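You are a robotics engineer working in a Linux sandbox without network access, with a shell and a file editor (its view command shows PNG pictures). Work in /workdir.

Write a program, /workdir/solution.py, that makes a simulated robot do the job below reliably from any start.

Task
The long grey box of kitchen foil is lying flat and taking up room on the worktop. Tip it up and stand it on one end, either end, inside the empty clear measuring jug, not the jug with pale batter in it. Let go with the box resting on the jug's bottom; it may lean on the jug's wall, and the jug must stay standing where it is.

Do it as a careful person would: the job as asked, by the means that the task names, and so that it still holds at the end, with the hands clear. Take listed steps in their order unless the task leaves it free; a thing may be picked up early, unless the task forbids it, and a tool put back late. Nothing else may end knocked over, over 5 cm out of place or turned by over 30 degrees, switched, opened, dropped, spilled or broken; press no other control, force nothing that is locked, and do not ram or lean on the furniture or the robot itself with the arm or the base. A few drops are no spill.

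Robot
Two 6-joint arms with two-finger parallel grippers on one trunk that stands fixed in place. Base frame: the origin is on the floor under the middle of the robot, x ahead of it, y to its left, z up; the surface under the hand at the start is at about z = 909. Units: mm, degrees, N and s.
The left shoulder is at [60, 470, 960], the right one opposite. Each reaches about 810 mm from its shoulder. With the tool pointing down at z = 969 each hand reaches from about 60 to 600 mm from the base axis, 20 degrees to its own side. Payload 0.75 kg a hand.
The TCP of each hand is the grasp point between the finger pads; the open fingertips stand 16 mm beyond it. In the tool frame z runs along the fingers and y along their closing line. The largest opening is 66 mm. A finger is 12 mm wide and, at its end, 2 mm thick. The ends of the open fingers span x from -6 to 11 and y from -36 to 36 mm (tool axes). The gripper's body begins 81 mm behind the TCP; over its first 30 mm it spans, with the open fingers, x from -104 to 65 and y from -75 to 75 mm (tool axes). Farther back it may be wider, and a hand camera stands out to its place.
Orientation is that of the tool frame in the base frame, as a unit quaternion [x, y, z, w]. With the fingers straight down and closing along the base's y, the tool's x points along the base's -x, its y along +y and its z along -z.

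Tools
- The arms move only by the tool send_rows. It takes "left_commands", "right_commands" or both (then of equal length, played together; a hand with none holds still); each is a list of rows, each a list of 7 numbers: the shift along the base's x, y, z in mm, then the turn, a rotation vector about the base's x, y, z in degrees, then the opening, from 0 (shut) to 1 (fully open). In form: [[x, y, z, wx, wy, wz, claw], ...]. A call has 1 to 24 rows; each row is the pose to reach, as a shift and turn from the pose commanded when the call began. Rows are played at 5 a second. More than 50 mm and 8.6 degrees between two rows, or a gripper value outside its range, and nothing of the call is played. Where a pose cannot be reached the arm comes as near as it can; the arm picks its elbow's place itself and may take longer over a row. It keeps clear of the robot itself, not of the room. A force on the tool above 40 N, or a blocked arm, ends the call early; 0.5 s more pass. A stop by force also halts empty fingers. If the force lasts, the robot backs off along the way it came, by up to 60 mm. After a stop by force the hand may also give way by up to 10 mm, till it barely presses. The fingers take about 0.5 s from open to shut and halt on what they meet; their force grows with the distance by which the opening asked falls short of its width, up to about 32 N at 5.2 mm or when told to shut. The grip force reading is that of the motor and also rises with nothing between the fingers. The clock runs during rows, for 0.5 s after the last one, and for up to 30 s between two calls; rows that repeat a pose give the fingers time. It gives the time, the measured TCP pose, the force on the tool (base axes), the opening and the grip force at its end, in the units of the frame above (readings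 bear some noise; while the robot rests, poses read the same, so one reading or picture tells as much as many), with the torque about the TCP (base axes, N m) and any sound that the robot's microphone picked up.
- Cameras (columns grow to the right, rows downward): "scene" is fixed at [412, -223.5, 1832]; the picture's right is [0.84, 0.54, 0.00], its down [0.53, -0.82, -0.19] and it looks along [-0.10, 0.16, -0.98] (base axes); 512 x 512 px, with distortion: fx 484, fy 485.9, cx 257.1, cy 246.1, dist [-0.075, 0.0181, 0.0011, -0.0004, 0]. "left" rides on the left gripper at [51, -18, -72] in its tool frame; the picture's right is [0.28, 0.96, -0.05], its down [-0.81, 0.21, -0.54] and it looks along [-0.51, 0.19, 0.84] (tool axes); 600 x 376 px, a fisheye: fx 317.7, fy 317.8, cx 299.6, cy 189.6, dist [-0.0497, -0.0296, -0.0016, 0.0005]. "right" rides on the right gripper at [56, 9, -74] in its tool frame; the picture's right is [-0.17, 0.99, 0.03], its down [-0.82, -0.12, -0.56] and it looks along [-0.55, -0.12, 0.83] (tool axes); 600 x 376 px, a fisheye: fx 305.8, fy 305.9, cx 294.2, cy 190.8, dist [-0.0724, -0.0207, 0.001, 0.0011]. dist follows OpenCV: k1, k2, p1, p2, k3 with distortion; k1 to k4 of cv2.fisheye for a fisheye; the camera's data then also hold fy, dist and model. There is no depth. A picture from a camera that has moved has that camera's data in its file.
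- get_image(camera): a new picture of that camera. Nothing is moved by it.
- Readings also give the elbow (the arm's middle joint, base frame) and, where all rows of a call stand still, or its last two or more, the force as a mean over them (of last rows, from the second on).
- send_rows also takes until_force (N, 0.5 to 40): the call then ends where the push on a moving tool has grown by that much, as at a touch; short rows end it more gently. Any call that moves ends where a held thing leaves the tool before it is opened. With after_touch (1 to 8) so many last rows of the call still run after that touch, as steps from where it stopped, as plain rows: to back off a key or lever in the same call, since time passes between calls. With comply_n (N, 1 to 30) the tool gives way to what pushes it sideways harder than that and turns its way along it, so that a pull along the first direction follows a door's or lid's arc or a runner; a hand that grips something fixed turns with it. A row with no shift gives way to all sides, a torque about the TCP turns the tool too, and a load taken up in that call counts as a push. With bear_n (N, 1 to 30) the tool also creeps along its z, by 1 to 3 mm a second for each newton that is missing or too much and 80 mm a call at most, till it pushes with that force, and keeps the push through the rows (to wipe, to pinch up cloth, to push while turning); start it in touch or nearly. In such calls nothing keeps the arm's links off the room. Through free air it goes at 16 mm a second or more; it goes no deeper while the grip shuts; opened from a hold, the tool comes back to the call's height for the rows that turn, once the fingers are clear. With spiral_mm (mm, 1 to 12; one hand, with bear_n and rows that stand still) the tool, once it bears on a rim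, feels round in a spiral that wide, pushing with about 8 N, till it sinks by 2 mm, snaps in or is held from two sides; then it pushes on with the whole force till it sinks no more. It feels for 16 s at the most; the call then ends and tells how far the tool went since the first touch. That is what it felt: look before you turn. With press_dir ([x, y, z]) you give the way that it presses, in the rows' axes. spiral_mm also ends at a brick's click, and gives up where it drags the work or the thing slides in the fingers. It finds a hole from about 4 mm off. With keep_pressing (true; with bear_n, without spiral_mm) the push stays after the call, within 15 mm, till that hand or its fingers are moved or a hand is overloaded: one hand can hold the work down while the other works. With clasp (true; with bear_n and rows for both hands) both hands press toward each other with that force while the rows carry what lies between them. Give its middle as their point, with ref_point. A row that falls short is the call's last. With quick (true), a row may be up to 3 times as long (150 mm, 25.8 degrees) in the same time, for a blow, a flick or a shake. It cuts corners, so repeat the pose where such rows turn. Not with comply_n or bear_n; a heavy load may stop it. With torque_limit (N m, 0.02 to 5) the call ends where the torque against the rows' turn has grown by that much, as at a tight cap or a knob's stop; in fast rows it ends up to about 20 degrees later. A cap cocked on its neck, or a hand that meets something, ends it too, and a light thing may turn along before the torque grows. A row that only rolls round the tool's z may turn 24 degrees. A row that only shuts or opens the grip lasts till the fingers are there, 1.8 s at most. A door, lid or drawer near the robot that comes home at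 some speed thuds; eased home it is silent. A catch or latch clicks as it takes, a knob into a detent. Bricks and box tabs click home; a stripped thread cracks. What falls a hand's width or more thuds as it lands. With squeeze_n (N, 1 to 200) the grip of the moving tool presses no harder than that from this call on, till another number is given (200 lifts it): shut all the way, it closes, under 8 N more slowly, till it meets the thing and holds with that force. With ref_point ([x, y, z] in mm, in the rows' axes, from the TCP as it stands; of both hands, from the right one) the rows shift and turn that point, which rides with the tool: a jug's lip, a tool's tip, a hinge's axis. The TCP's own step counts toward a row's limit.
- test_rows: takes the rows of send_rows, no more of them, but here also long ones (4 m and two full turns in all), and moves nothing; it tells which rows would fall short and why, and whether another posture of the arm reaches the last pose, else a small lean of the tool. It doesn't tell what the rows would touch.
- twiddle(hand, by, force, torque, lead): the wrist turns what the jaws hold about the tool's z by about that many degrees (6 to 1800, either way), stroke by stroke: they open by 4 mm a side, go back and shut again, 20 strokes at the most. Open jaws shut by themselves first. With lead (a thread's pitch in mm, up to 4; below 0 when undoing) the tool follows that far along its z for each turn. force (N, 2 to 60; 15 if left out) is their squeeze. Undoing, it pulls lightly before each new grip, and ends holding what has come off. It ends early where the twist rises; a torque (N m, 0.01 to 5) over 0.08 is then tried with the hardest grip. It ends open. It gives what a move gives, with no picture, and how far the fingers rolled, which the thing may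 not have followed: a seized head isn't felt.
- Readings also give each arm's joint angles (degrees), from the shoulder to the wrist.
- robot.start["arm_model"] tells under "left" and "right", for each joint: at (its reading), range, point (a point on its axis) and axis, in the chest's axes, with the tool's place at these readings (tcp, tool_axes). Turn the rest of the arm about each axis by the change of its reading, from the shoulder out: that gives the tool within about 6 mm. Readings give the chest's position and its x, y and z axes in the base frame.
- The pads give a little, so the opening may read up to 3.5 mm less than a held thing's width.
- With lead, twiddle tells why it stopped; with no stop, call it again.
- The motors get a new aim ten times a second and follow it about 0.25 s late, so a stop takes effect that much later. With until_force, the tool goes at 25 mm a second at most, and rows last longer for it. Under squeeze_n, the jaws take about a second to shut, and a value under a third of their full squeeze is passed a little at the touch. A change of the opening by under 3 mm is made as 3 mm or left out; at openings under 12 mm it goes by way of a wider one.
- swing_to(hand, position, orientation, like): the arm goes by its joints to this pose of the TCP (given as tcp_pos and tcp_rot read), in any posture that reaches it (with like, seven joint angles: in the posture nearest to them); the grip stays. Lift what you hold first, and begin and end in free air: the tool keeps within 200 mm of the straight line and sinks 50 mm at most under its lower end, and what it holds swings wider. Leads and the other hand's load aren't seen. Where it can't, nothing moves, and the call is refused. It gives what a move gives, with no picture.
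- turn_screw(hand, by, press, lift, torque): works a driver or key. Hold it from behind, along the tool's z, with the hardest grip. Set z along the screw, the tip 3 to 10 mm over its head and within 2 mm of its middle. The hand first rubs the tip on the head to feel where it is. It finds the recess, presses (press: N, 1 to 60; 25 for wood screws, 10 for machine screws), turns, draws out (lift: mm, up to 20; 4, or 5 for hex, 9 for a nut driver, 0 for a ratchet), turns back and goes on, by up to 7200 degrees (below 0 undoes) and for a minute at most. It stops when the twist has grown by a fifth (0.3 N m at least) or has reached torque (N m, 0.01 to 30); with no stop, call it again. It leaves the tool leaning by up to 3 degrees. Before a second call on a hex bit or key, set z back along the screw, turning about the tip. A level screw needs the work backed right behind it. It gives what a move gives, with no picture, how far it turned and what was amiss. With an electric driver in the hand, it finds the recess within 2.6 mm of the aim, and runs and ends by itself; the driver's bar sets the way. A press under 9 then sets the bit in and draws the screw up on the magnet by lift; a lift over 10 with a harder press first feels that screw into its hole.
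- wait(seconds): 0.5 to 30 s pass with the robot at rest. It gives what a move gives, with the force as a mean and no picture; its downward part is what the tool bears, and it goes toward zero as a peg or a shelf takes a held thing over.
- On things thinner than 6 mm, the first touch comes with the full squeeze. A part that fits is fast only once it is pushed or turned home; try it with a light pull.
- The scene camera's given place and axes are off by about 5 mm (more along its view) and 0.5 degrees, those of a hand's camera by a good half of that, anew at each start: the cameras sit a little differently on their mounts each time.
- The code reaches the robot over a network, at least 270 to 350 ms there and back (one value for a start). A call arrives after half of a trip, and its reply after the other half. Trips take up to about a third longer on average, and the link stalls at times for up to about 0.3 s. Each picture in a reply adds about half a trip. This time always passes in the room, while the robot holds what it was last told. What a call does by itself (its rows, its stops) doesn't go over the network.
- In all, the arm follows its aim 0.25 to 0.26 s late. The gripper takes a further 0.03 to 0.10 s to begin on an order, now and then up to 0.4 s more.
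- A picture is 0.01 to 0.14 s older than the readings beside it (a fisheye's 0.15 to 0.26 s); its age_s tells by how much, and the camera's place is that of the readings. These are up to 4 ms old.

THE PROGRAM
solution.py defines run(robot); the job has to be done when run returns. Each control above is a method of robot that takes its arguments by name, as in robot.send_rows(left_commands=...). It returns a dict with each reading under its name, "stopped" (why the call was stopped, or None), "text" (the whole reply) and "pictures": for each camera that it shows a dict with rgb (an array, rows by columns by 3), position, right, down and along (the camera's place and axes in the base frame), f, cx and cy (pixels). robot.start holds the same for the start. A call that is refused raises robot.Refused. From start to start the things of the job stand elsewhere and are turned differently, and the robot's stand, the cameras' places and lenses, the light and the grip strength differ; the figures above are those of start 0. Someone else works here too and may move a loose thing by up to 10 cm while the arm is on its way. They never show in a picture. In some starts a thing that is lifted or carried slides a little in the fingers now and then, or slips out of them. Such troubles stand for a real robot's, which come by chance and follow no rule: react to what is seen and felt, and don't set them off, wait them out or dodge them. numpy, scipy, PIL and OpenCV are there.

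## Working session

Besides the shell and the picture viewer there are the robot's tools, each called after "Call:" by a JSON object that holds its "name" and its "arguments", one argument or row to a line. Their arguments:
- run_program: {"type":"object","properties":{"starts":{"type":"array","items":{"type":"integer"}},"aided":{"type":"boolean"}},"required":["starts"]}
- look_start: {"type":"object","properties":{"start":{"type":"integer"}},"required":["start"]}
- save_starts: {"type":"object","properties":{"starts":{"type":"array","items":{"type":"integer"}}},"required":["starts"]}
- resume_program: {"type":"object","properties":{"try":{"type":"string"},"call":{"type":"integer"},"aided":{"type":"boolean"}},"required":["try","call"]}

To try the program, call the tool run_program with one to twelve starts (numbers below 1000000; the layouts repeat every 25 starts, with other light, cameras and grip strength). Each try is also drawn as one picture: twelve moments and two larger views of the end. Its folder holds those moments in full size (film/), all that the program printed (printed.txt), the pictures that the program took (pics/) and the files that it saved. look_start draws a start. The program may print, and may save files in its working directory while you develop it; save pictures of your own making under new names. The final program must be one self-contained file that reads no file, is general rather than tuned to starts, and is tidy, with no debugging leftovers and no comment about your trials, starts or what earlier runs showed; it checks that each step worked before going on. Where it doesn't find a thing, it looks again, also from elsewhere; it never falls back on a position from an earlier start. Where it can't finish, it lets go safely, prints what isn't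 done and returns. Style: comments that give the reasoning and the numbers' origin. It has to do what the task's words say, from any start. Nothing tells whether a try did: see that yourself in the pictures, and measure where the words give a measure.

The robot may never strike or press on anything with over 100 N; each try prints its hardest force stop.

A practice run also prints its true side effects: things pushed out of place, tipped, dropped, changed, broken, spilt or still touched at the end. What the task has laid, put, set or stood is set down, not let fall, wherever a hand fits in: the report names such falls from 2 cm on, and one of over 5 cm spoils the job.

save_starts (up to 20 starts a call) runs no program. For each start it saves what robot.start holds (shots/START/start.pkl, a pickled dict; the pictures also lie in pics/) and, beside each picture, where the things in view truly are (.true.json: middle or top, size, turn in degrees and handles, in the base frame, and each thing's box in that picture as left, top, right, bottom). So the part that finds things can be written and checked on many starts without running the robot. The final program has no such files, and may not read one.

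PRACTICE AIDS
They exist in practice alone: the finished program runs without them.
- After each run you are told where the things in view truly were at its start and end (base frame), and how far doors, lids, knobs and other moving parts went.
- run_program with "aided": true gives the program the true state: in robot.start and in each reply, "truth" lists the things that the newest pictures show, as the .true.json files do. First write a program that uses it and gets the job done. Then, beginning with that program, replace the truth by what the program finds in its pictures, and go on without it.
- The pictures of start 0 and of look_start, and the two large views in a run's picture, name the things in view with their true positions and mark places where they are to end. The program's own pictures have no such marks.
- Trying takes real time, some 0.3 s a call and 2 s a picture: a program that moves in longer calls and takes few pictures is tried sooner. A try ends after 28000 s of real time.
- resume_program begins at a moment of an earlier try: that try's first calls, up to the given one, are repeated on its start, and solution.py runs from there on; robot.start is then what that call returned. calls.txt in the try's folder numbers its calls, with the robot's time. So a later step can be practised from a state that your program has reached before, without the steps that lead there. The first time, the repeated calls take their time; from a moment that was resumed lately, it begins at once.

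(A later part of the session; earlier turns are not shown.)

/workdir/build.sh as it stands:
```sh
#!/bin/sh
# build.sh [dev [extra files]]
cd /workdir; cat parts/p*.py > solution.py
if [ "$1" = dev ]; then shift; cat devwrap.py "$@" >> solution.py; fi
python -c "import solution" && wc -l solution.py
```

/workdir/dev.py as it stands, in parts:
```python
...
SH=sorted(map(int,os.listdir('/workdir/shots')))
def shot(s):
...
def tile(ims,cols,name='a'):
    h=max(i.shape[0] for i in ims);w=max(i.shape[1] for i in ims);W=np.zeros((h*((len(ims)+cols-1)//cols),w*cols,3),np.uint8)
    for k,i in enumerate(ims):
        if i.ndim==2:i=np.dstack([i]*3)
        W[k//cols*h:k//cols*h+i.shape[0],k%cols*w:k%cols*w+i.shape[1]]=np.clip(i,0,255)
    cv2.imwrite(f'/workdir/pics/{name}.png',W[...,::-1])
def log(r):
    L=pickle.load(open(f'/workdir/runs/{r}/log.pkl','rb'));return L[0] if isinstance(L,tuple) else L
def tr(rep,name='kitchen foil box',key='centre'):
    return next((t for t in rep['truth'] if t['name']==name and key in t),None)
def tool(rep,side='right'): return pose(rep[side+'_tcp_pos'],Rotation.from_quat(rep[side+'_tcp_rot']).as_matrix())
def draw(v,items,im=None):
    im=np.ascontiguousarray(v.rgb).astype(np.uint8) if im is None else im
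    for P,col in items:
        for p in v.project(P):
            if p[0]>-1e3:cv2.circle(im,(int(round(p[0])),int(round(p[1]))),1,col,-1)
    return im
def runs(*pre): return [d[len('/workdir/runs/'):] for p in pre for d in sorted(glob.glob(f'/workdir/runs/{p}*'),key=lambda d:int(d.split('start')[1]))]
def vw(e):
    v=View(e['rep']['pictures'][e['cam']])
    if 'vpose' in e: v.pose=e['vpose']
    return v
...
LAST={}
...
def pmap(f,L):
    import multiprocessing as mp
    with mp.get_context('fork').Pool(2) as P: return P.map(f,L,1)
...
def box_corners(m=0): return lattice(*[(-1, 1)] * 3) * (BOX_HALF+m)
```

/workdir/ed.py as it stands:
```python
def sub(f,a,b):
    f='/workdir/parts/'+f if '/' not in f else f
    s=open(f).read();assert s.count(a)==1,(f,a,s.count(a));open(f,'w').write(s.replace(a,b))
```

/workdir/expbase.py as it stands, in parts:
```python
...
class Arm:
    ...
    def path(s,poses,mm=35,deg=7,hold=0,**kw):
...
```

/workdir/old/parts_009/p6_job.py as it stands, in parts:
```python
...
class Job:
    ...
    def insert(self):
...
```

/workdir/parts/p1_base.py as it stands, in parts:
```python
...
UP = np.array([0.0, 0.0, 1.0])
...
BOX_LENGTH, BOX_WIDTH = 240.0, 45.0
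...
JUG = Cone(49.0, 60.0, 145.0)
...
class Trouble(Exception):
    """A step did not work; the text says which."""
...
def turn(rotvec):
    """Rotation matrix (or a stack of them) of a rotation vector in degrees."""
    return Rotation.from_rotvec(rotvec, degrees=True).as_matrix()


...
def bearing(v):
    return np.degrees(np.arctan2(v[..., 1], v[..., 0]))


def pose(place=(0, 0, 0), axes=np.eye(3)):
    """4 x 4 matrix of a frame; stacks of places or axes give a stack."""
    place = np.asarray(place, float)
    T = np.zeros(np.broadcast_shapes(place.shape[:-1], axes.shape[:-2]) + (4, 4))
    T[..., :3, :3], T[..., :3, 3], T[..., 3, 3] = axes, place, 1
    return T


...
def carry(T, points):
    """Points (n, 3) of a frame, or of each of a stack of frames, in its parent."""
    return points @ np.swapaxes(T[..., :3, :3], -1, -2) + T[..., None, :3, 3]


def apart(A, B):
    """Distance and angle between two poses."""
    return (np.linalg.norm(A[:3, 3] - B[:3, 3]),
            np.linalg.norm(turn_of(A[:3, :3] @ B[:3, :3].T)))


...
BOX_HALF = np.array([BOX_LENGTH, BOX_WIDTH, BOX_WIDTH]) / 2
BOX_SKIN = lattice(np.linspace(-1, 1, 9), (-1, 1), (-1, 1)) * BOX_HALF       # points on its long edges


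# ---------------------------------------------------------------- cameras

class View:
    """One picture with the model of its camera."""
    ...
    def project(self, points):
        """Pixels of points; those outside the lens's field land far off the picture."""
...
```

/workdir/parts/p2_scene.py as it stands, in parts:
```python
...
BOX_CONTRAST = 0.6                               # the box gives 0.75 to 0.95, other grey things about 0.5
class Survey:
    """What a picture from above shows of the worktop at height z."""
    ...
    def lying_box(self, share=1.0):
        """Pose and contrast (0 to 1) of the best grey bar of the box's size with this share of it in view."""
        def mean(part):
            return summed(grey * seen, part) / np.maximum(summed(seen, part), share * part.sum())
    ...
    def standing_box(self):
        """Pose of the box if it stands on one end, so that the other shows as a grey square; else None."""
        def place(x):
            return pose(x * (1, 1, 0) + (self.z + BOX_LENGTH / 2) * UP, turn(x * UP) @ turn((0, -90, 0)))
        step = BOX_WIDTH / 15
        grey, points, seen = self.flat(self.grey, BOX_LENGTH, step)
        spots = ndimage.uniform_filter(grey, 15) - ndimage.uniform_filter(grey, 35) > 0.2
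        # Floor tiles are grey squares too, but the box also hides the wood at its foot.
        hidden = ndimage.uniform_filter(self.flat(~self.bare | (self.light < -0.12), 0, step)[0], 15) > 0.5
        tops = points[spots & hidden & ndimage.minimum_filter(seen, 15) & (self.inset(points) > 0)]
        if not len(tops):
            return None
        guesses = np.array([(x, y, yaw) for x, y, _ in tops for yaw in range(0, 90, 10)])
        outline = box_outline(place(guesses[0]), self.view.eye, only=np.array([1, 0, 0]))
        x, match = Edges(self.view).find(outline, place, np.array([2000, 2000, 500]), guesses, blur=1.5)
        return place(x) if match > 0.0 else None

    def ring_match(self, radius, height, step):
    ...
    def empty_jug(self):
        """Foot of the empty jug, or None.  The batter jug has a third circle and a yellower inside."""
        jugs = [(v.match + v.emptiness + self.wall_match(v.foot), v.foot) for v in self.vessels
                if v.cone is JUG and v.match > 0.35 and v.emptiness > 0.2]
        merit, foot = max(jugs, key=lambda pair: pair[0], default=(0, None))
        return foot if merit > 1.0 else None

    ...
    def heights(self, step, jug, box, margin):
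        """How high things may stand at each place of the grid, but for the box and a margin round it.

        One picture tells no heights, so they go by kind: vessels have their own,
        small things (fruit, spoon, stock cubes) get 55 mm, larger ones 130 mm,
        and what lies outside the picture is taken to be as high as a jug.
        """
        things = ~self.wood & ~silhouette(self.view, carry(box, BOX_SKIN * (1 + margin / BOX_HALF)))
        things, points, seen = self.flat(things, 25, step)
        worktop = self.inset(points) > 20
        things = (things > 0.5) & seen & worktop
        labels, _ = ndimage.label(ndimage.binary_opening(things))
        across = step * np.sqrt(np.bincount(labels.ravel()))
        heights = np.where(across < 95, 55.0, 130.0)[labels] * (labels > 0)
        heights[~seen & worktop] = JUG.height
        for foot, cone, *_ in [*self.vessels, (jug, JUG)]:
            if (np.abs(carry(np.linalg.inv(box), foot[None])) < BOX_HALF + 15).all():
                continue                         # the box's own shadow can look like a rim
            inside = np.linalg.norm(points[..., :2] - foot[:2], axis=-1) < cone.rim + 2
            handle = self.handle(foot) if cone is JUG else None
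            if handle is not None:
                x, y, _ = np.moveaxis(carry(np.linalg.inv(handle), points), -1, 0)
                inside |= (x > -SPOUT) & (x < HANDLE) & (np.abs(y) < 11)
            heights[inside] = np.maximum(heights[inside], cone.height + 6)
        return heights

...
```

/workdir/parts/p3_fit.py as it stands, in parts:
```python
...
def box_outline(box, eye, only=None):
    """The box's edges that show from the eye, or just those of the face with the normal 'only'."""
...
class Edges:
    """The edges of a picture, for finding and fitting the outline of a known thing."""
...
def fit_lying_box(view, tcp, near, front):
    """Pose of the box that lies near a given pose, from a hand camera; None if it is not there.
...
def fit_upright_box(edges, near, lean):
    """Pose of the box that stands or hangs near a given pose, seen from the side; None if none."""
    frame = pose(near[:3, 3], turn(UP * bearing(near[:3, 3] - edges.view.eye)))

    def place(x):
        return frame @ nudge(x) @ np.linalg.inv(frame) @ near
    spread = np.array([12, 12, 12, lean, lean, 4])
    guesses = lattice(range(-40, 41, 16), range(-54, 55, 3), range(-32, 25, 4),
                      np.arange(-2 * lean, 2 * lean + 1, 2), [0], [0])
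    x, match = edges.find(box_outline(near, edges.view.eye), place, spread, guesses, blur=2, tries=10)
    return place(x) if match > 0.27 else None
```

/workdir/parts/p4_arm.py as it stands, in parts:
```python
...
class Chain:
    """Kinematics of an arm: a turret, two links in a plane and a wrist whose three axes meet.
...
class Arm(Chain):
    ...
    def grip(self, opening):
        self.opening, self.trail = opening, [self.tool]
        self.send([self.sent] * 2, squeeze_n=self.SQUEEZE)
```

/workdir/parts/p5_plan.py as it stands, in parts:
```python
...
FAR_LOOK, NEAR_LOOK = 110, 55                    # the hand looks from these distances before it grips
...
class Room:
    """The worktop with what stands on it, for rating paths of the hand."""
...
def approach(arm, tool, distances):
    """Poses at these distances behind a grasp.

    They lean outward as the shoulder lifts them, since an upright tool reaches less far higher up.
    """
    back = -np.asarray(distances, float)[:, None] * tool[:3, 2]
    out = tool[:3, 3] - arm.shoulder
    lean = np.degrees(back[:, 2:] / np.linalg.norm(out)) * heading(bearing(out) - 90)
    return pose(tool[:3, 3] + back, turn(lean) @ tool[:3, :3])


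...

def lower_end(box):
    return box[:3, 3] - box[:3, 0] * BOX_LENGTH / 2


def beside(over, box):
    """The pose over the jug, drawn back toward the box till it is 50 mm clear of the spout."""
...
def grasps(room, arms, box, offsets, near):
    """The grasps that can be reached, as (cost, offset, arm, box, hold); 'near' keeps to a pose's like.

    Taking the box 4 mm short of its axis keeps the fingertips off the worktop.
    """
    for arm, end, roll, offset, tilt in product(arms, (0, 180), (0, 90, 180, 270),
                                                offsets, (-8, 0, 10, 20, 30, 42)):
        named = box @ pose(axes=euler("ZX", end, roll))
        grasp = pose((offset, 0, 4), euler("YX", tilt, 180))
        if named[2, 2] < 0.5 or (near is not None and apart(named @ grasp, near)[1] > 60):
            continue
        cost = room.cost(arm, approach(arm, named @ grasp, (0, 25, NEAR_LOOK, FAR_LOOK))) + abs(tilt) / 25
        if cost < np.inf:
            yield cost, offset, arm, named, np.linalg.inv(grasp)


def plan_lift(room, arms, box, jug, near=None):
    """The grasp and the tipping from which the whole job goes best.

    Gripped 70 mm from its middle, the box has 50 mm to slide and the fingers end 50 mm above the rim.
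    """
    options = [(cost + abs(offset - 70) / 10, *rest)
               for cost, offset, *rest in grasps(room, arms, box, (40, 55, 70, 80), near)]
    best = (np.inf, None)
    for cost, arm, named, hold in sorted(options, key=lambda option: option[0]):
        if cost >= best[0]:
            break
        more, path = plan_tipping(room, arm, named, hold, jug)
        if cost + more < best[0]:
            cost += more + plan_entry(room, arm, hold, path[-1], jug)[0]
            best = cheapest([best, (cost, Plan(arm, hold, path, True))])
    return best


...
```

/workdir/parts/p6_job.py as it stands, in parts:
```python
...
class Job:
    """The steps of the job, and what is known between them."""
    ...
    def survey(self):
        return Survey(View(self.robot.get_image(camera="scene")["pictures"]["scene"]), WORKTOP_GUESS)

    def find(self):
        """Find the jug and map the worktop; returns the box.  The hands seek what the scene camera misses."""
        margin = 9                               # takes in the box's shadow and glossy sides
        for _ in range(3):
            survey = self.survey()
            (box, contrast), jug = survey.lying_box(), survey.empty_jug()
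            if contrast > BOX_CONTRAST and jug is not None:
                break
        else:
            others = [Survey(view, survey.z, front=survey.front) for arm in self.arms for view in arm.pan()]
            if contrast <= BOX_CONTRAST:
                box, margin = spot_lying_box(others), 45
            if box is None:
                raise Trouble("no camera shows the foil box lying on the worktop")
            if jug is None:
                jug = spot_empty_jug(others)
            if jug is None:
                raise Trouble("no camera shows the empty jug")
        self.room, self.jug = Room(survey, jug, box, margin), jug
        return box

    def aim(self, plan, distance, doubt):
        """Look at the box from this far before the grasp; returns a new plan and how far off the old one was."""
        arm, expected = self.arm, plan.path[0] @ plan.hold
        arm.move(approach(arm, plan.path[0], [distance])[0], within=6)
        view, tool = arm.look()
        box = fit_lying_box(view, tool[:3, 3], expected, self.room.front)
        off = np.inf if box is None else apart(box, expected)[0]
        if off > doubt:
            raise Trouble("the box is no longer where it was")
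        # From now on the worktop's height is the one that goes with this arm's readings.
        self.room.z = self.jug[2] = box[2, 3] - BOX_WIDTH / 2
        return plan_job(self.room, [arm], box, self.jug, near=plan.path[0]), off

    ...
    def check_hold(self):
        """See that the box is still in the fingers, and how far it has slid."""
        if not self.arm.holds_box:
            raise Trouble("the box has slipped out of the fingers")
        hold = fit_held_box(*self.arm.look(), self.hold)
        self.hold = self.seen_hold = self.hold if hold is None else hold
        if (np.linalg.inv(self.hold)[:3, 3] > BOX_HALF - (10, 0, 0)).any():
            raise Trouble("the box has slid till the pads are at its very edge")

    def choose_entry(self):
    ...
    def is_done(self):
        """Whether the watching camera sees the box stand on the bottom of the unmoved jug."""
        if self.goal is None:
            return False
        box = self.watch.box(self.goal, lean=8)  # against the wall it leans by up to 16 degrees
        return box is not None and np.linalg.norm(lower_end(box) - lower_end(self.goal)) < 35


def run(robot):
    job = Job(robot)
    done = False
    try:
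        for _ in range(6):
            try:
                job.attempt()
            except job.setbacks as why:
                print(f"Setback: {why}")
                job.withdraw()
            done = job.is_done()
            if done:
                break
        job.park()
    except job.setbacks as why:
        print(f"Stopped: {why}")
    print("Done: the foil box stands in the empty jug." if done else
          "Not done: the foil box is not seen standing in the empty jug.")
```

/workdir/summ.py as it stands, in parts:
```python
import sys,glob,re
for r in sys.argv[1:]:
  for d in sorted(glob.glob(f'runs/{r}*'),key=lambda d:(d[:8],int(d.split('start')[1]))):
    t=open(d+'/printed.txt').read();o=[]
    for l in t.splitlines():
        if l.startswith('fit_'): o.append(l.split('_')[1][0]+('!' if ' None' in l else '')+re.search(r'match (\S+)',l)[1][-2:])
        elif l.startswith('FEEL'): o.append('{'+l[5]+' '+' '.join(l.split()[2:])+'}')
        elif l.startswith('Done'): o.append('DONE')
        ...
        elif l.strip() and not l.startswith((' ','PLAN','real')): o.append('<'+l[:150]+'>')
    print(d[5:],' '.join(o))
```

View /workdir/pics/a.png

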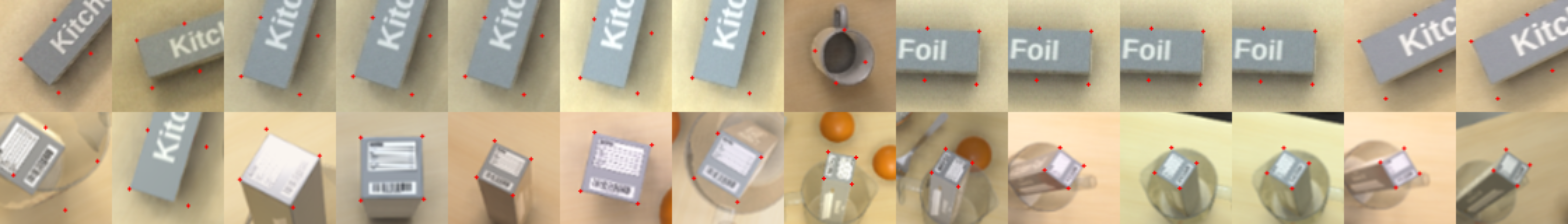

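```bash
cd /workdir && python - <<'EOF'
from ed import sub
sub('p2_scene.py','''(self.light < -0.12), 0, step)[0], 15) > 0.5''','''(self.light < -0.1), 0, step)[0], 15) > 0.25''')
EOF
python t23.py 008 009 012 013 014 015 016; cat > /tmp/a.py <<'EOF'
import sys; sys.path.insert(0,'/workdir')
from dev import *
def one(s):
    d,T=shot(s);S=Survey(View(d['pictures']['scene']),910.);b=S.standing_box();return (0 if b is None else round(LAST['m'],2),s)
print(sorted(pmap(one,SH))[::-1][:8])
for r in ('015_start7','015_start13'):
    e=[e for e in log(r) if e['kind']=='pic' and e['cam']=='scene'][-1];S=Survey(vw(e),910.);b=S.standing_box();print(r,LAST['m'],b[:3,3],bearing(b[:3,2])%90,tr(e['rep'])['centre'],tr(e['rep'])['yaw']%90,b[:3,0])
EOF
python /tmp/a.py
```

```text
neg 00934 0.64 00914 0.64 00810 0.63 01229 0.61 00929 0.61 01655 0.61 01640 0.60 01653 0.59 01419 0.58 00919 0.58 01519 0.58 01219 0.58 01516 0.56 00916 0.56
pos 01233 0.61 d315 00917 0.91 d59 0084 0.91 d57 01513 0.96 d186 0157 0.97 d192 01655 0.98 d166 01642 0.79 d14 01639 0.80 d2 00918 0.84 d7 00930 0.85 d14 01516 0.87 d2 01318 0.88 d2 00916 0.88 d4 01519 0.90 d6
t 0.16018199920654297 64 [0.9 5.3]
[(np.float64(0.69), 26), (np.float64(0.67), 60), (np.float64(0.65), 44), (np.float64(0.64), 34), (np.float64(0.63), 1), (np.float64(0.61), 52), (np.float64(0.61), 40), (np.float64(0.61), 19)]
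015_start7 0.9305810251244184 [ 531.3 -114.5 1030. ] 75.81716819642975 [528.0, -112.0, 1037.0] 75.0 [0. 0. 1.]
015_start13 0.9401897171444028 [ 500.6 -131.9 1030. ] 77.76746200494667 [491.0, -127.0, 1023.0] 77.0 [0. 0. 1.]
```

```bash
cd /workdir && cat > /tmp/a.py <<'EOF'
import sys; sys.path.insert(0,'/workdir')
from dev import *
def one(r):
    L=log(r);e=[e for e in L if e['kind']=='pic' and e['cam']=='scene'][0];c0=Survey(vw(e),910.).lying_box()[1]
    f=sorted(glob.glob(f'runs/{r}/film/*'))[-1];p=dict(e['rep']['pictures']['scene']);p['rgb']=cv2.resize(cv2.imread(f)[:,120:520,::-1],(512,512),interpolation=cv2.INTER_CUBIC)
    S=Survey(View(p),910.);return round(S.lying_box()[1],2),r,round(c0,2),S.empty_jug() is not None
R=pmap(one,runs('008','009','012','013','014','015','016'));print([(float(a),b) for a,b,c,d in sorted(R)[::-1][:8]],min(x[2] for x in R),np.mean([x[3] for x in R]))
EOF
python /tmp/a.py
```

```text
[(0.93, '012_start33'), (0.8, '016_start51'), (0.66, '008_start0'), (0.65, '009_start14'), (0.63, '008_start6'), (0.62, '012_start38'), (0.61, '016_start50'), (0.6, '012_start28')] 0.84 0.453125
```

```bash
cd /workdir && python - <<'EOF'
from ed import sub
sub('p2_scene.py','''        """Pose of the box if it stands on one end, so that the other shows as a grey square; else None."""''',
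'''        """Pose and match (0 to 1) of the best grey square that may be the top of the standing box."""''')
sub('p2_scene.py','''        if not len(tops):
            return None
''','''        if not len(tops):
            return None, 0.0
''')
sub('p2_scene.py','''        return place(x) if match > 0.0 else None
''','''        return place(x), match

    def box(self):
        """Pose of the box, or None.  It may have come to stand by slipping out of the fingers."""
        (lying, contrast), (standing, match) = self.lying_box(), self.standing_box()
        if match > max(contrast, 0.74):          # its top gives 0.8 or more, other grey corners up to 0.7
            return standing
        return lying if contrast > BOX_CONTRAST else None
''')
sub('p2_scene.py','''        for foot, cone, *_ in [*self.vessels, (jug, JUG)]:
            if (np.abs(carry(np.linalg.inv(box), foot[None])) < BOX_HALF + 15).all():
                continue                         # the box's own shadow can look like a rim
''','''        # The box's own shadow can look like a vessel.
        vessels = [v for v in self.vessels
                   if (np.abs(carry(np.linalg.inv(box), v.foot[None])) > BOX_HALF + 15).any()]
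        for foot, cone, *_ in [*vessels, (jug, JUG)]:
''')
sub('p1_base.py','''# points on its long edges
''','''# points on its long edges


def lower_end(box):
    return box[:3, 3] - box[:3, 0] * BOX_LENGTH / 2
''')
sub('p5_plan.py','''def lower_end(box):
    return box[:3, 3] - box[:3, 0] * BOX_LENGTH / 2


''','')
sub('p5_plan.py','''    """Poses at these distances behind a grasp.
''','''    """Poses at these distances from a grasp: back along the fingers, and beyond the far look upward.
''')
sub('p5_plan.py','''    back = -np.asarray(distances, float)[:, None] * tool[:3, 2]
''','''    distances = np.asarray(distances, float)[:, None]
    back = np.maximum(distances - FAR_LOOK, 0) * UP - np.minimum(distances, FAR_LOOK) * tool[:3, 2]
''')
sub('p5_plan.py','''        if named[2, 2] < 0.5 or (near''','''        on_top = max(named[2, 0], named[2, 2]) > 0.5             # the gripped end or the hand's side
        if not on_top or (near''')
sub('p3_fit.py','''    x, match = edges.find(box_outline(near, edges.view.eye), place, spread, guesses, blur=2, tries=10)
    return place(x) if match > 0.27 else None''','''    blur = max(2, 700 / apart(near, edges.view.pose)[0])         # nearly the guesses' spacing, in pixels
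    x, match = edges.find(box_outline(near, edges.view.eye), place, spread, guesses, blur, tries=10)
    return place(x) if match > 0.35 else None                    # half hidden in the jug it gives about 0.5''')
sub('p6_job.py','''            (box, contrast), jug = survey.lying_box(), survey.empty_jug()
            if contrast > BOX_CONTRAST and jug is not None:
''','''            box, jug = survey.box(), survey.empty_jug()
            if box is not None and jug is not None:
''')
sub('p6_job.py','''            if contrast <= BOX_CONTRAST:
''','''            if box is None:
''')
sub('p6_job.py','''the foil box lying on the worktop''','''the foil box on the worktop''')
sub('p6_job.py','''        box = fit_lying_box(view, tool[:3, 3], expected, self.room.front)
''','''        if expected[2, 0] > 0.5:
            box, height = fit_upright_box(Edges(view), expected, lean=3), BOX_LENGTH
        else:
            box, height = fit_lying_box(view, tool[:3, 3], expected, self.room.front), BOX_WIDTH
''')
sub('p6_job.py','''box[2, 3] - BOX_WIDTH / 2''','''box[2, 3] - height / 2''')
sub('p6_job.py','''        """Whether the watching camera sees the box stand on the bottom of the unmoved jug."""
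        if self.goal is None:
            return False
        box = self.watch.box(self.goal, lean=8)  # against the wall it leans by up to 16 degrees
        return box is not None and np.linalg.norm(lower_end(box) - lower_end(self.goal)) < 35
''','''        """Whether the box stands in the jug: one camera has to show it, and none otherwise.

        Inside, it leans by up to 16 degrees: its lower end is then 20 mm off the jug's axis
        and its top 60 mm.  Outside, both are over 70 mm off.
        """
        if self.goal is None:
            return False
        from_side, from_above, signs = self.watch.box(self.goal, lean=8), self.survey().box(), []
        if from_side is not None:
            signs.append(np.linalg.norm(lower_end(from_side) - lower_end(self.goal)) < 45)
        if from_above is not None:
            signs.append(np.linalg.norm(from_above[:2, 3] - self.jug[:2]) < 70)
        return any(signs) and all(signs)
''')
sub('p6_job.py','''        self.hold = self.seen_hold = self.hold if hold is None else hold
        if (np.linalg.inv(self.hold)[:3, 3] > BOX_HALF - (10, 0, 0)).any():
            raise Trouble("the box has slid till the pads are at its very edge")''','''        self.hold = self.seen_hold = self.hold if hold is None else hold
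        # Half of the 50 mm that it had to slide is kept in reserve.
        if (np.linalg.inv(self.hold)[:3, 3] > BOX_HALF - (28, 0, 0)).any():
            raise Trouble("the box has slid too far in the fingers")''')
sub('p6_job.py','for _ in range(6):','for _ in range(8):')
EOF
cat > x_stand.py <<'EOF'

_M = {}
_ch = Job.check_hold
def _h(s):
    if not _M:
        _M[1] = 1; s.arm.grip(1.0)
    _ch(s)
Job.check_hold = _h
EOF
cat > /tmp/a.py <<'EOF'
import sys; sys.path.insert(0,'/workdir')
from dev import *
def one(r):
    L=log(r);d=L[0]['rep'];e=next(e for e in L if e['kind']=='pic' and e['cam']=='scene')
    S=Survey(vw(e),910.);j=S.empty_jug();B=S.box();room=Room(S,j,B,9);arms=[Chain(d,k) for k in ('right','left')]
    g=plan_lift(room,arms,B,j)[1];P=(g.path[-1]@g.hold)[:3,3]*(1,1,0)+UP*1030;o=[]
    for yaw in range(0,90,15):
        c,g=plan_lift(room,arms,pose(P,turn(UP*yaw)@turn((0,-90,0))),j)
        if g is None: o.append('none');continue
        G=np.linalg.inv(g.hold);o.append('%s%.1f/%.0f/%.0f'%('RL'[arms.index(g.arm)],c,G[0,3],np.degrees(np.arcsin(-G[0,2]))))
    print(r,*o,flush=True)
rr={int(r.split('start')[1])%25:r for r in runs('012','016')};pmap(one,[rr[k] for k in sorted(rr)])
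EOF
python /tmp/a.py; ./build.sh dev x_stand.py
```

```text
016_start51 R0.3/70/-0 R0.3/70/-0 R2.2/70/-0 R0.6/70/-0 R0.6/70/-0 R0.3/70/-0
016_start50 R0.4/70/-0 R0.4/70/-0 R1.0/70/-0 R0.7/70/-0 R0.5/70/-0 R0.4/70/-0
016_start53 R0.4/70/-0 R0.4/70/-0 R0.9/70/-0 R0.6/70/-0 R0.5/70/-0 R0.4/70/-0
016_start52 R0.5/70/-0 R0.5/70/-0 R1.6/70/10 R0.8/70/-0 R0.5/70/-0 R0.5/70/-0
016_start54 L0.3/70/-0 R0.8/70/-0 R0.9/70/-0 L1.8/70/30 L0.7/70/10 L0.3/70/-0
016_start55 R1.3/70/-0 R1.3/70/-0 R1.4/70/-0 R1.9/70/-0 L0.7/70/-0 R1.3/70/-0
012_start31 R0.7/70/-0 R0.6/70/-0 R0.7/70/-0 R1.7/70/10 L0.5/70/-0 R0.7/70/-0
012_start32 R0.6/70/-0 R0.6/70/-0 R1.9/70/-0 R0.7/70/-0 R0.6/70/-0 R0.6/70/-0
012_start33 R0.9/70/-0 R0.9/70/-0 R0.9/70/-0 L0.6/70/-0 L0.4/70/-0 R0.9/70/-0
012_start35 R0.9/70/10 R1.1/70/10 R1.7/70/10 R0.8/70/-0 R0.7/70/-0 R0.7/70/-0
012_start36 R0.7/70/-0 R0.8/70/-0 R1.8/70/10 R0.8/70/-0 R0.7/70/-0 R0.7/70/-0
012_start37 R1.2/70/-0 R1.1/70/-0 R1.2/70/-0 R2.9/70/-0 L0.8/70/10 L0.5/70/-0
012_start38 R0.5/70/-0 R0.5/70/-0 R0.6/70/-0 R0.8/70/-0 R0.5/70/-0 R0.5/70/-0
016_start39 R0.4/70/-0 R0.4/70/-0 R2.2/70/20 R0.6/70/-0 R0.4/70/-0 R0.4/70/-0
016_start40 R0.6/70/-0 R0.6/70/-0 R0.7/70/-0 R0.9/70/-0 R0.6/70/-0 R0.6/70/-0
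016_start41 R0.5/70/-0 R0.5/70/-0 R1.2/70/-0 R0.6/70/-0 R0.5/70/-0 R0.5/70/-0
016_start42 R0.8/70/10 R0.8/70/10 R1.8/70/10 R0.4/70/-0 R0.4/70/-0 R0.7/70/10
016_start43 R1.5/70/-0 R1.5/70/-0 R1.6/70/-0 R1.8/70/-0 L1.2/70/-0 R1.5/70/-0
016_start44 R0.5/70/-0 R0.5/70/-0 R2.7/70/10 R0.6/70/-0 R0.5/70/-0 R0.5/70/-0
1425 solution.py
```

```bash
cd /workdir && python - <<'EOF'
from ed import sub
sub('p5_plan.py','(40, 55, 70, 80)','(40, 55, 70)')
sub('p5_plan.py','abs(offset - 70) / 10','(70 - offset) / 20')
EOF
./build.sh dev x_stand.py
```

```text
1425 solution.py
```

Call:
{"name": "run_program", "arguments": {
  "starts": [55,54,7,13,37,44],
  "aided": true
}}

```text
start 55: the program ran to its end; ended at 114 s after 69 calls; force stops 0; side effects: none; picture: runs/017_start55/film.png
truly, at the start (base frame, mm): kitchen foil box middle [501.0, -170.0, 933.0], turned 69.0 degrees; measuring jug top [512.0, 115.0, 915.0], turned 89.0 degrees; measuring jug middle [512.0, 129.0, 983.0], turned 89.0 degrees; stock cubes box middle [508.0, -436.0, 936.0], turned 116.0 degrees; tumbler middle [637.0, -139.0, 959.0], turned 141.0 degrees; orange half middle [636.0, 106.0, 928.0], turned 124.0 degrees; batter jug middle [670.0, -319.0, 983.0], turned -91.0 degrees; dessert spoon middle [680.0, 182.0, 917.0], turned 72.0 degrees
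truly, at the end (base frame, mm): kitchen foil box middle [509.0, 116.0, 1035.0], turned 31.0 degrees; measuring jug top [512.0, 115.0, 915.0], turned 89.0 degrees; stock cubes box middle [508.0, -436.0, 936.0], turned 116.0 degrees; rice bowl middle [633.0, 367.0, 936.0], turned 102.0 degrees; empty drink can middle [248.0, -809.0, 968.0], turned 129.0 degrees; batter jug middle [670.0, -319.0, 983.0], turned -91.0 degrees; empty drink can middle [158.0, -806.0, 968.0], turned 89.0 degrees; measuring jug middle [512.0, 129.0, 983.0], turned 89.0 degrees
truly, parts that move: waffle iron switch slides from 0 (shut) to 2 (open) mm: -0 at the start, -0 to -0 on the way, -0 at the end; preparation unit top drawer slides from 0 (shut) to 420 (open) mm: 0 at the start, 0 to 0 on the way, 0 at the end

start 54: the program ran to its end; ended at 145 s after 73 calls; force stops 0; side effects: none; picture: runs/017_start54/film.png
truly, at the start (base frame, mm): kitchen foil box middle [460.0, -142.0, 936.0], turned 95.0 degrees; measuring jug top [444.0, 149.0, 918.0], turned 95.0 degrees; measuring jug middle [443.0, 164.0, 986.0], turned 95.0 degrees; orange half middle [563.0, 120.0, 931.0], turned 89.0 degrees; dessert spoon middle [603.0, 229.0, 920.0], turned 81.0 degrees; stock cubes box middle [489.0, -393.0, 939.0], turned 99.0 degrees; rice bowl middle [549.0, 378.0, 939.0], turned 50.0 degrees; tumbler middle [651.0, -57.0, 967.0], turned 50.0 degrees; orange half middle [643.0, 61.0, 931.0], turned 97.0 degrees; batter jug middle [654.0, -263.0, 986.0], turned -85.0 degrees
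truly, at the end (base frame, mm): kitchen foil box middle [308.0, -28.0, 936.0], turned -2.0 degrees; measuring jug top [444.0, 149.0, 918.0], turned 95.0 degrees; stock cubes box middle [489.0, -393.0, 939.0], turned 99.0 degrees; rice bowl middle [549.0, 378.0, 939.0], turned 50.0 degrees; cereal bowl middle [617.0, 557.0, 946.0], turned 95.0 degrees; measuring jug middle [443.0, 164.0, 986.0], turned 95.0 degrees; empty drink can middle [293.0, -799.0, 975.0], turned 135.0 degrees; dessert spoon middle [603.0, 229.0, 920.0], turned 81.0 degrees; batter jug middle [654.0, -263.0, 986.0], turned -85.0 degrees; preparation unit top drawer middle [472.0, 382.0, 766.0], slid to 0.0 (shut 0.0, open 420.0)
truly, parts that move: preparation unit top drawer slides from 0 (shut) to 420 (open) mm: 0 at the start, 0 to 0 on the way, 0 at the end; waffle iron switch slides from 0 (shut) to 2 (open) mm: -0 at the start, -0 to -0 on the way, -0 at the end; waffle iron lid turns from 0 (shut) to 102 (open) degrees: -0 at the start, -0 to -0 on the way, -0 at the end

start 7: the program ran to its end; ended at 132 s after 79 calls; force stops 0; side effects: none; picture: runs/017_start7/film.png
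truly, at the start (base frame, mm): kitchen foil box middle [498.0, -228.0, 939.0], turned 79.0 degrees; measuring jug top [467.0, 69.0, 921.0], turned 97.0 degrees; measuring jug middle [466.0, 84.0, 989.0], turned 97.0 degrees; orange half middle [581.0, -39.0, 934.0], turned 150.0 degrees; tumbler middle [633.0, -121.0, 963.0], turned 78.0 degrees; stock cubes box middle [541.0, -467.0, 942.0], turned 64.0 degrees; rice bowl middle [546.0, 319.0, 942.0], turned 61.0 degrees; dessert spoon middle [645.0, 214.0, 923.0], turned 122.0 degrees; orange half middle [654.0, 73.0, 934.0], turned 136.0 degrees; batter jug middle [688.0, -337.0, 989.0], turned -83.0 degrees
truly, at the end (base frame, mm): kitchen foil box middle [469.0, 73.0, 1041.0], turned -59.0 degrees; stock cubes box middle [541.0, -467.0, 942.0], turned 64.0 degrees; rice bowl middle [546.0, 319.0, 942.0], turned 61.0 degrees; cereal bowl middle [629.0, 482.0, 948.0], turned 97.0 degrees; batter jug middle [688.0, -337.0, 989.0], turned -83.0 degrees
truly, parts that move: waffle iron switch slides from 0 (shut) to 2 (open) mm: -0 at the start, -0 to -0 on the way, -0 at the end; bowl cupboard left door turns from 0 (shut) to 100 (open) degrees: 0 at the start, 0 to 0 on the way, 0 at the end; preparation unit top drawer slides from 0 (shut) to 420 (open) mm: 0 at the start, 0 to 0 on the way, 0 at the end

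start 13: the program ran to its end; ended at 148 s after 86 calls; force stops 0; side effects: none; picture: runs/017_start13/film.png
truly, at the start (base frame, mm): kitchen foil box middle [437.0, -262.0, 925.0], turned 71.0 degrees; measuring jug top [438.0, 52.0, 907.0], turned 89.0 degrees; measuring jug middle [439.0, 67.0, 975.0], turned 89.0 degrees; tumbler middle [569.0, -201.0, 951.0], turned 68.0 degrees; batter jug middle [598.0, -382.0, 975.0], turned -91.0 degrees; stock cubes box middle [430.0, -507.0, 928.0], turned 101.0 degrees; dessert spoon middle [604.0, 162.0, 909.0], turned 146.0 degrees; orange half middle [640.0, -77.0, 920.0], turned 122.0 degrees; orange half middle [649.0, 46.0, 920.0], turned 123.0 degrees; rice bowl middle [551.0, 293.0, 928.0], turned 42.0 degrees
truly, at the end (base frame, mm): kitchen foil box middle [438.0, 53.0, 1027.0], turned -56.0 degrees; measuring jug top [438.0, 52.0, 907.0], turned 89.0 degrees; stock cubes box middle [430.0, -507.0, 928.0], turned 101.0 degrees; batter jug middle [598.0, -382.0, 975.0], turned -91.0 degrees; rice bowl middle [551.0, 293.0, 928.0], turned 42.0 degrees; cereal bowl middle [658.0, 437.0, 934.0], turned 89.0 degrees; tumbler middle [569.0, -201.0, 951.0], turned 68.0 degrees; side plate middle [622.0, -653.0, 915.0], turned 89.0 degrees
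truly, parts that move: waffle iron switch slides from 0 (shut) to 2 (open) mm: -0 at the start, -0 to -0 on the way, -0 at the end; waffle iron lid turns from 0 (shut) to 102 (open) degrees: -0 at the start, -0 to -0 on the way, -0 at the end; bowl cupboard left door turns from 0 (shut) to 100 (open) degrees: 0 at the start, 0 to 0 on the way, 0 at the end; preparation unit top drawer slides from 0 (shut) to 420 (open) mm: 0 at the start, 0 to 0 on the way, 0 at the end

start 37: the program ran to its end; ended at 131 s after 61 calls; force stops 0; side effects: none; picture: runs/017_start37/film.png
truly, at the start (base frame, mm): kitchen foil box middle [467.0, -183.0, 937.0], turned 73.0 degrees; measuring jug top [476.0, 125.0, 918.0], turned 90.0 degrees; empty drink can middle [242.0, -807.0, 970.0], turned 130.0 degrees; empty drink can middle [152.0, -807.0, 970.0], turned 90.0 degrees; measuring jug middle [476.0, 139.0, 987.0], turned 90.0 degrees; bread bin lid middle [263.0, -1021.0, 1031.0], turned to -0.0 degrees (shut 0.0, open 78.0); strawberry middle [638.0, -774.0, 935.0], turned 62.0 degrees; dessert spoon middle [602.0, 242.0, 920.0], turned 97.0 degrees; orange half middle [593.0, -5.0, 932.0], turned 92.0 degrees; strawberry middle [665.0, -806.0, 935.0], turned 179.0 degrees; saucer middle [662.0, -784.0, 926.0], turned 90.0 degrees; stock cubes box middle [480.0, -414.0, 939.0], turned 137.0 degrees; strawberry middle [679.0, -770.0, 935.0], turned -61.0 degrees; bread bin middle [264.0, -1088.0, 1008.0], turned -180.0 degrees; slice of bread middle [552.0, -1035.0, 921.0]; orange half middle [664.0, 126.0, 932.0], turned 42.0 degrees
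truly, at the end (base frame, mm): kitchen foil box middle [384.0, -203.0, 937.0], turned 72.0 degrees; measuring jug top [476.0, 125.0, 918.0], turned 90.0 degrees; stock cubes box middle [480.0, -414.0, 939.0], turned 137.0 degrees; rice bowl middle [605.0, 378.0, 939.0], turned 116.0 degrees; empty drink can middle [242.0, -807.0, 970.0], turned 130.0 degrees; batter jug middle [649.0, -304.0, 987.0], turned -90.0 degrees; measuring jug middle [476.0, 139.0, 987.0], turned 90.0 degrees; dessert spoon middle [602.0, 242.0, 920.0], turned 97.0 degrees; cereal bowl middle [683.0, 516.0, 946.0], turned 90.0 degrees; empty drink can middle [152.0, -807.0, 970.0], turned 90.0 degrees; side plate middle [680.0, -574.0, 926.0], turned 90.0 degrees
truly, parts that move: bread bin lid turns from 0 (shut) to 78 (open) degrees: -0 at the start, -0 to -0 on the way, -0 at the end; waffle iron switch slides from 0 (shut) to 2 (open) mm: -0 at the start, -0 to -0 on the way, -0 at the end

start 44: the program ran to its end; ended at 117 s after 68 calls; force stops 0; side effects: none; picture: runs/017_start44/film.png
truly, at the start (base frame, mm): kitchen foil box middle [524.0, -296.0, 926.0], turned 87.0 degrees; measuring jug top [535.0, 13.0, 907.0], turned 87.0 degrees; measuring jug middle [536.0, 28.0, 976.0], turned 87.0 degrees; stock cubes box middle [507.0, -549.0, 928.0], turned 57.0 degrees; dessert spoon middle [697.0, 106.0, 909.0], turned 89.0 degrees; batter jug middle [679.0, -426.0, 976.0], turned -93.0 degrees
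truly, at the end (base frame, mm): kitchen foil box middle [533.0, 15.0, 1028.0], turned 108.0 degrees; measuring jug top [535.0, 13.0, 907.0], turned 87.0 degrees; stock cubes box middle [507.0, -549.0, 928.0], turned 57.0 degrees; batter jug middle [679.0, -426.0, 976.0], turned -93.0 degrees
truly, parts that move: waffle iron switch slides from 0 (shut) to 2 (open) mm: -0 at the start, -0 to -0 on the way, -0 at the end; bowl cupboard left door turns from 0 (shut) to 100 (open) degrees: 0 at the start, 0 to 0 on the way, 0 at the end; preparation unit top drawer slides from 0 (shut) to 420 (open) mm: 0 at the start, 0 to 0 on the way, 0 at the end
```

```bash
cd /workdir && python - <<'EOF'
from ed import sub
sub('/workdir/summ.py',"print(d[5:],' '.join(o))","s=' '.join(o);s=re.sub(r'(j\\d\\d ){4,}','j* ',s);s=re.sub(r'<ODD[^>]*> ','',s);s=s.replace('Setback: ','').replace('; the commanded pose is now the measured one','').replace('a move of the ','');s=re.sub(r'(<[^>]*> )\\1+',r'\\1x* ',s);print(d[5:],s)")
EOF
python summ.py 017 | cut -c1-800; for s in 54 37; do echo == $s; grep -E "pic |PLAN|Setback|fit_(up|ly|he)" runs/017_start$s/printed.txt | cut -c1-130 | awk '!(/pic/ && $4 $5 $6==p){print} /pic/{p=$4 $5 $6}' | head -24; done | cut -c1-140
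```

```text
017_start7 [end -100 s 70 tilt 0 0.0 0.0 0.4 f25 l12] l94 l!94 <the box is no longer where it was> [end 76 s 70 tilt 0 0.0 0.0 0.3 f73 l6] l94 l94 {F 9 8 10 10} <the box has slipped out of the fingers> [end 0 s 70 tilt 0 0.0 0.0 0.2 f33 l6] u92 [end 62 s 70 tilt 0 0.0 0.0 0.2 f33 l6] u91 [end 53 s 70 tilt 0 0.0 0.0 0.2 f33 l6] {F 9 8 9 9} h92 j61 h96 u56 u59 {F 2 7 8 10 9} u66 {T 8 8 2 0} u54 DONE
017_start13 [end -108 s 70 tilt 0 0.0 0.0 0.3 f15 l6] l85 l!85 <the box is no longer where it was> [end 72 s 70 tilt 10 0.0 0.0 0.1 f73 l6] l94 l93 {F 8 10 9 8} <the box has slipped out of the fingers> [end 73 s 40 tilt 0 0.0 4.8 0.0 FETCH] u!27 <the box is no longer where it was> [end -84 s 70 tilt 0 0.0 3.2 0.3 f15 l6] l87 l94 {F 7 11 7 8} h86 j51 h96 u55 u61 {F 7 10 8 8} u57 {T 6 6 1 -1} u62 DONE
017_start37 [end -108 s 70 tilt 0 0.0 0.0 0.9 f35 l12] l95 l!95 <the box is no longer where it was> [end 90 s 100 tilt 0 0.0 2.1 0.0 FETCH] u!23 <the box is no longer where it was> [end 1 s 100 tilt 0 0.0 1.9 0.0 FETCH] u!28 <the box is no longer where it was> [end 90 s 100 tilt 0 0.0 2.1 0.0 FETCH] u!21 <the box is no longer where it was> [end 90 s 100 tilt 0 0.0 2.1 0.0 FETCH] u!23 <the box is no longer where it was> [end 90 s 100 tilt 0 0.0 2.1 0.0 FETCH] u!22 <the box is no longer where it was> [end 90 s 100 tilt 0 0.0 2.1 0.0 FETCH] u!23 <the box is no longer where it was> [end 90 s 100 tilt 0 0.0 2.1 0.0 FETCH] u!21 <the box is no longer where it was> <Not done: the foil box is not seen standing in the empty jug.>
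017_start44 [end 88 s 70 tilt 0 0.0 0.0 0.5 f66 l6] l95 l95 {F 8 9 11 7} <the box has slipped out of the fingers> [end -6 s 70 tilt 0 0.0 0.0 0.3 f18 l6] u86 [end -164 s 70 tilt 0 0.0 0.0 0.2 f18 l6] u91 [end -49 s 70 tilt 0 0.0 0.0 0.2 f18 l6] {F 8 8 9 9} h90 j60 h94 u59 u57 {F 8 12 7 9} u52 {T 9 7 7 0 0} u54 DONE
017_start54 [end -84 s 70 tilt 0 0.0 0.0 0.7 f39 l12] l95 l95 l94 {F 7 11 5 9} <the box has slipped out of the fingers> [end 180 s 70 tilt 42 0.3 4.8 0.2 f-79 l6] l!54 <the box is no longer where it was> [end 180 s 70 tilt 42 0.3 4.8 0.2 f-79 l6] l!56 <the box is no longer where it was> [end 180 s 70 tilt 42 0.3 4.8 0.2 f-79 l6] l!56 <the box is no longer where it was> [end 180 s 70 tilt 42 0.3 4.8 0.2 f-79 l6] l!54 <the box is no longer where it was> [end 180 s 70 tilt 42 0.3 4.8 0.2 f-79 l6] l!55 <the box is no longer where it was> [end 180 s 70 tilt 42 0.3 4.8 0.2 f-79 l6] l!50 <the box is no longer where it was> [end 180 s 70 tilt 42 0.3 4.8 0.2 f-79 l6] l!54 <the box is no longer where it was> <Not done: the foil box is not seen standing in the empty jug.>
017_start55 [end -111 s 70 tilt 0 0.0 0.0 1.1 f33 l18] l94 l93 l94 {F 9 9 7 8} <the box has slipped out of the fingers> [end 77 s 70 tilt 0 0.0 0.0 1.1 f33 l18] u91 [end -172 s 70 tilt 0 0.0 0.0 1.3 f33 l18] u89 [end 175 s 70 tilt 0 0.0 0.0 1.2 f33 l18] {F 8 9 9 8} h92 j56 h95 u57 u57 {F 8 10 9 9} u51 {T 20 9 -1 0} u48 DONE
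== 54
  pic 0 scene ([460.0, -142.0, 936.0], 95.0, 0, [914.0, 959.0])
PLAN right [ 450.  -150.   932.5] jug [434. 146. 910.] t 0.3 end -84 s 70 tilt 0 costs 0.0 0.0 0.7 facing 39 lean 12
fit_lying_box [ 463.1 -139.8  936.9] [ 0.   0.  91.2] match 0.95 t 0.4
PLAN right [ 463.1 -139.8  936.9] jug [434.  146.  914.4] t 0.2 end -88 s 70 tilt 0 costs 0.0 0.0 0.8 facing 39 lean 12
fit_lying_box [ 464.  -137.2  931.7] [-0.   0.  91.2] match 0.95 t 0.5
PLAN right [ 464.  -137.2  931.7] jug [434.  146.  909.2] t 0.2 end -88 s 70 tilt 0 costs 0.0 0.0 0.7 facing 39 lean 12
fit_lying_box [ 464.2 -136.2  933.1] [ 0.   0.  91.4] match 0.94 t 0.5
PLAN right [ 464.2 -136.2  933.1] jug [434.  146.  910.6] t 0.2 end -88 s 70 tilt 0 costs 0.0 0.0 0.7 facing 39 lean 12
  pic 17 right ([460.0, -142.0, 937.0], 95.0, 0, [914.0, 959.0])
Setback: the box has slipped out of the fingers
  pic 20 scene ([308.0, -28.0, 936.0], -2.0, 180, [914.0, 959.0])
PLAN left [282.  -30.  932.5] jug [434. 146. 910.] t 1.1 end 180 s 70 tilt 42 costs 0.3 4.8 0.2 facing -79 lean 6
fit_lying_box None match 0.54 t 0.2
Setback: the box is no longer where it was
PLAN left [282.  -30.  932.5] jug [434. 146. 910.] t 1.0 end 180 s 70 tilt 42 costs 0.3 4.8 0.2 facing -79 lean 6
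fit_lying_box None match 0.56 t 0.2
Setback: the box is no longer where it was
PLAN left [282.  -30.  932.5] jug [434. 146. 910.] t 1.0 end 180 s 70 tilt 42 costs 0.3 4.8 0.2 facing -79 lean 6
fit_lying_box None match 0.56 t 0.2
Setback: the box is no longer where it was
PLAN left [282.  -30.  932.5] jug [434. 146. 910.] t 1.0 end 180 s 70 tilt 42 costs 0.3 4.8 0.2 facing -79 lean 6
fit_lying_box None match 0.54 t 0.2
Setback: the box is no longer where it was
PLAN left [282.  -30.  932.5] jug [434. 146. 910.] t 1.0 end 180 s 70 tilt 42 costs 0.3 4.8 0.2 facing -79 lean 6
== 37
  pic 0 scene ([467.0, -183.0, 937.0], 73.0, 0, [914.0, 959.0])
PLAN right [ 466.  -182.   932.5] jug [474. 128. 910.] t 0.3 end -108 s 70 tilt 0 costs 0.0 0.0 0.9 facing 35 lean 12
fit_lying_box [ 473.2 -188.   937.7] [ 0.   0.  71.5] match 0.95 t 0.4
PLAN right [ 473.2 -188.   937.7] jug [474.  128.  915.2] t 0.2 end -108 s 70 tilt 0 costs 0.0 0.0 0.9 facing 35 lean 18
  pic 6 right ([384.0, -203.0, 937.0], 72.0, 0, [914.0, 959.0])
fit_lying_box None match 0.95 t 0.3
Setback: the box is no longer where it was
PLAN right [ 366.8 -219.8 1030. ] jug [474. 128. 910.] t 1.6 end 90 s 100 tilt 0 costs 0.0 2.1 0.0 FETCH
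fit_upright_box None match 0.23 t 0.7
Setback: the box is no longer where it was
PLAN right [ 366.9 -220.  1030. ] jug [474. 128. 910.] t 1.6 end 1 s 100 tilt 0 costs 0.0 1.9 0.0 FETCH
fit_upright_box None match 0.28 t 0.7
Setback: the box is no longer where it was
PLAN right [ 366.8 -219.9 1030. ] jug [474. 128. 910.] t 1.7 end 90 s 100 tilt 0 costs 0.0 2.1 0.0 FETCH
fit_upright_box None match 0.21 t 0.7
Setback: the box is no longer where it was
PLAN right [ 366.9 -220.  1030. ] jug [474. 128. 910.] t 1.7 end 90 s 100 tilt 0 costs 0.0 2.1 0.0 FETCH
fit_upright_box None match 0.23 t 0.7
Setback: the box is no longer where it was
PLAN right [ 366.7 -220.2 1030. ] jug [474. 128. 910.] t 1.5 end 90 s 100 tilt 0 costs 0.0 2.1 0.0 FETCH
fit_upright_box None match 0.22 t 0.7
Setback: the box is no longer where it was
PLAN right [ 366.7 -220.  1030. ] jug [474. 128. 910.] t 1.6 end 90 s 100 tilt 0 costs 0.0 2.1 0.0 FETCH
fit_upright_box None match 0.23 t 0.7
```

```bash
cd /workdir
cat > /tmp/a.py <<'EOF'
import sys; sys.path.insert(0,'/workdir')
from dev import *
ims=[]
for r,k in (('017_start37',1),('017_start13',2),('017_start54',1)):
    e=[e for e in log(r) if e['kind']=='pic' and e['cam']=='scene'][k];S=Survey(vw(e),910.);(a,c),(b,m)=S.lying_box(),S.standing_box();print(r,c,m,a[:3,3],tr(e['rep'])['centre'],S.front)
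    p=tuple(map(float,S.view.project(a[:3,3])))
    ims.append(np.hstack([cv2.getRectSubPix(i,(250,300),p) for i in (draw(S.view,[(carry(a,box_corners()),(0,0,255)),(carry(b,box_corners()[4:]),(255,0,0))]),np.dstack([S.grey*255]*3).astype(np.uint8))]))
e=[e for e in log('017_start54') if e['kind']=='fit_lying_box'][3];v=vw(e);tcp,near,front=e['args'];x,y,z=near[:3,3]
S=Survey(v,z-22.5,(x-260,x+260,y-260,y+260),front);a,c=S.lying_box(.8);print(a[:3,3],c)
ims+=[draw(v,[(carry(a,BOX_SKIN),(0,0,255))])[:,50:550],S.grey[:,50:550]*255]
e=[e for e in log('017_start13') if e['kind']=='fit_lying_box'][4];v=vw(e);tcp,near,front=e['args'];x,y,z=near[:3,3]
S=Survey(v,z-22.5,(x-260,x+260,y-260,y+260),front);a,c=S.lying_box(.8);print(a[:3,3],c);ims+=[draw(v,[(carry(a,BOX_SKIN),(0,0,255))])[:,50:550]]
tile(ims,3)
EOF
python /tmp/a.py
```

```text
017_start37 0.8071460399637829 0.886493101605933 [ 382.  -202.   932.5] [384.0, -203.0, 937.0] (array([1., 0., 0.]), 315.0)
017_start13 0.34741183581817403 0.884859193918789 [ 278.  -314.   932.5] [369.0, -235.0, 1023.0] (array([ 1., -0.,  0.]), 280.0)
017_start54 0.754828855541793 0.5430064599269198 [282.  -30.  932.5] [308.0, -28.0, 936.0] (array([1. , 0.1, 0. ]), 275.0)
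[282.  -34.  932.5] 0.47406305369640056
[358.  -78.  932.5] 0.8917518532662401
```

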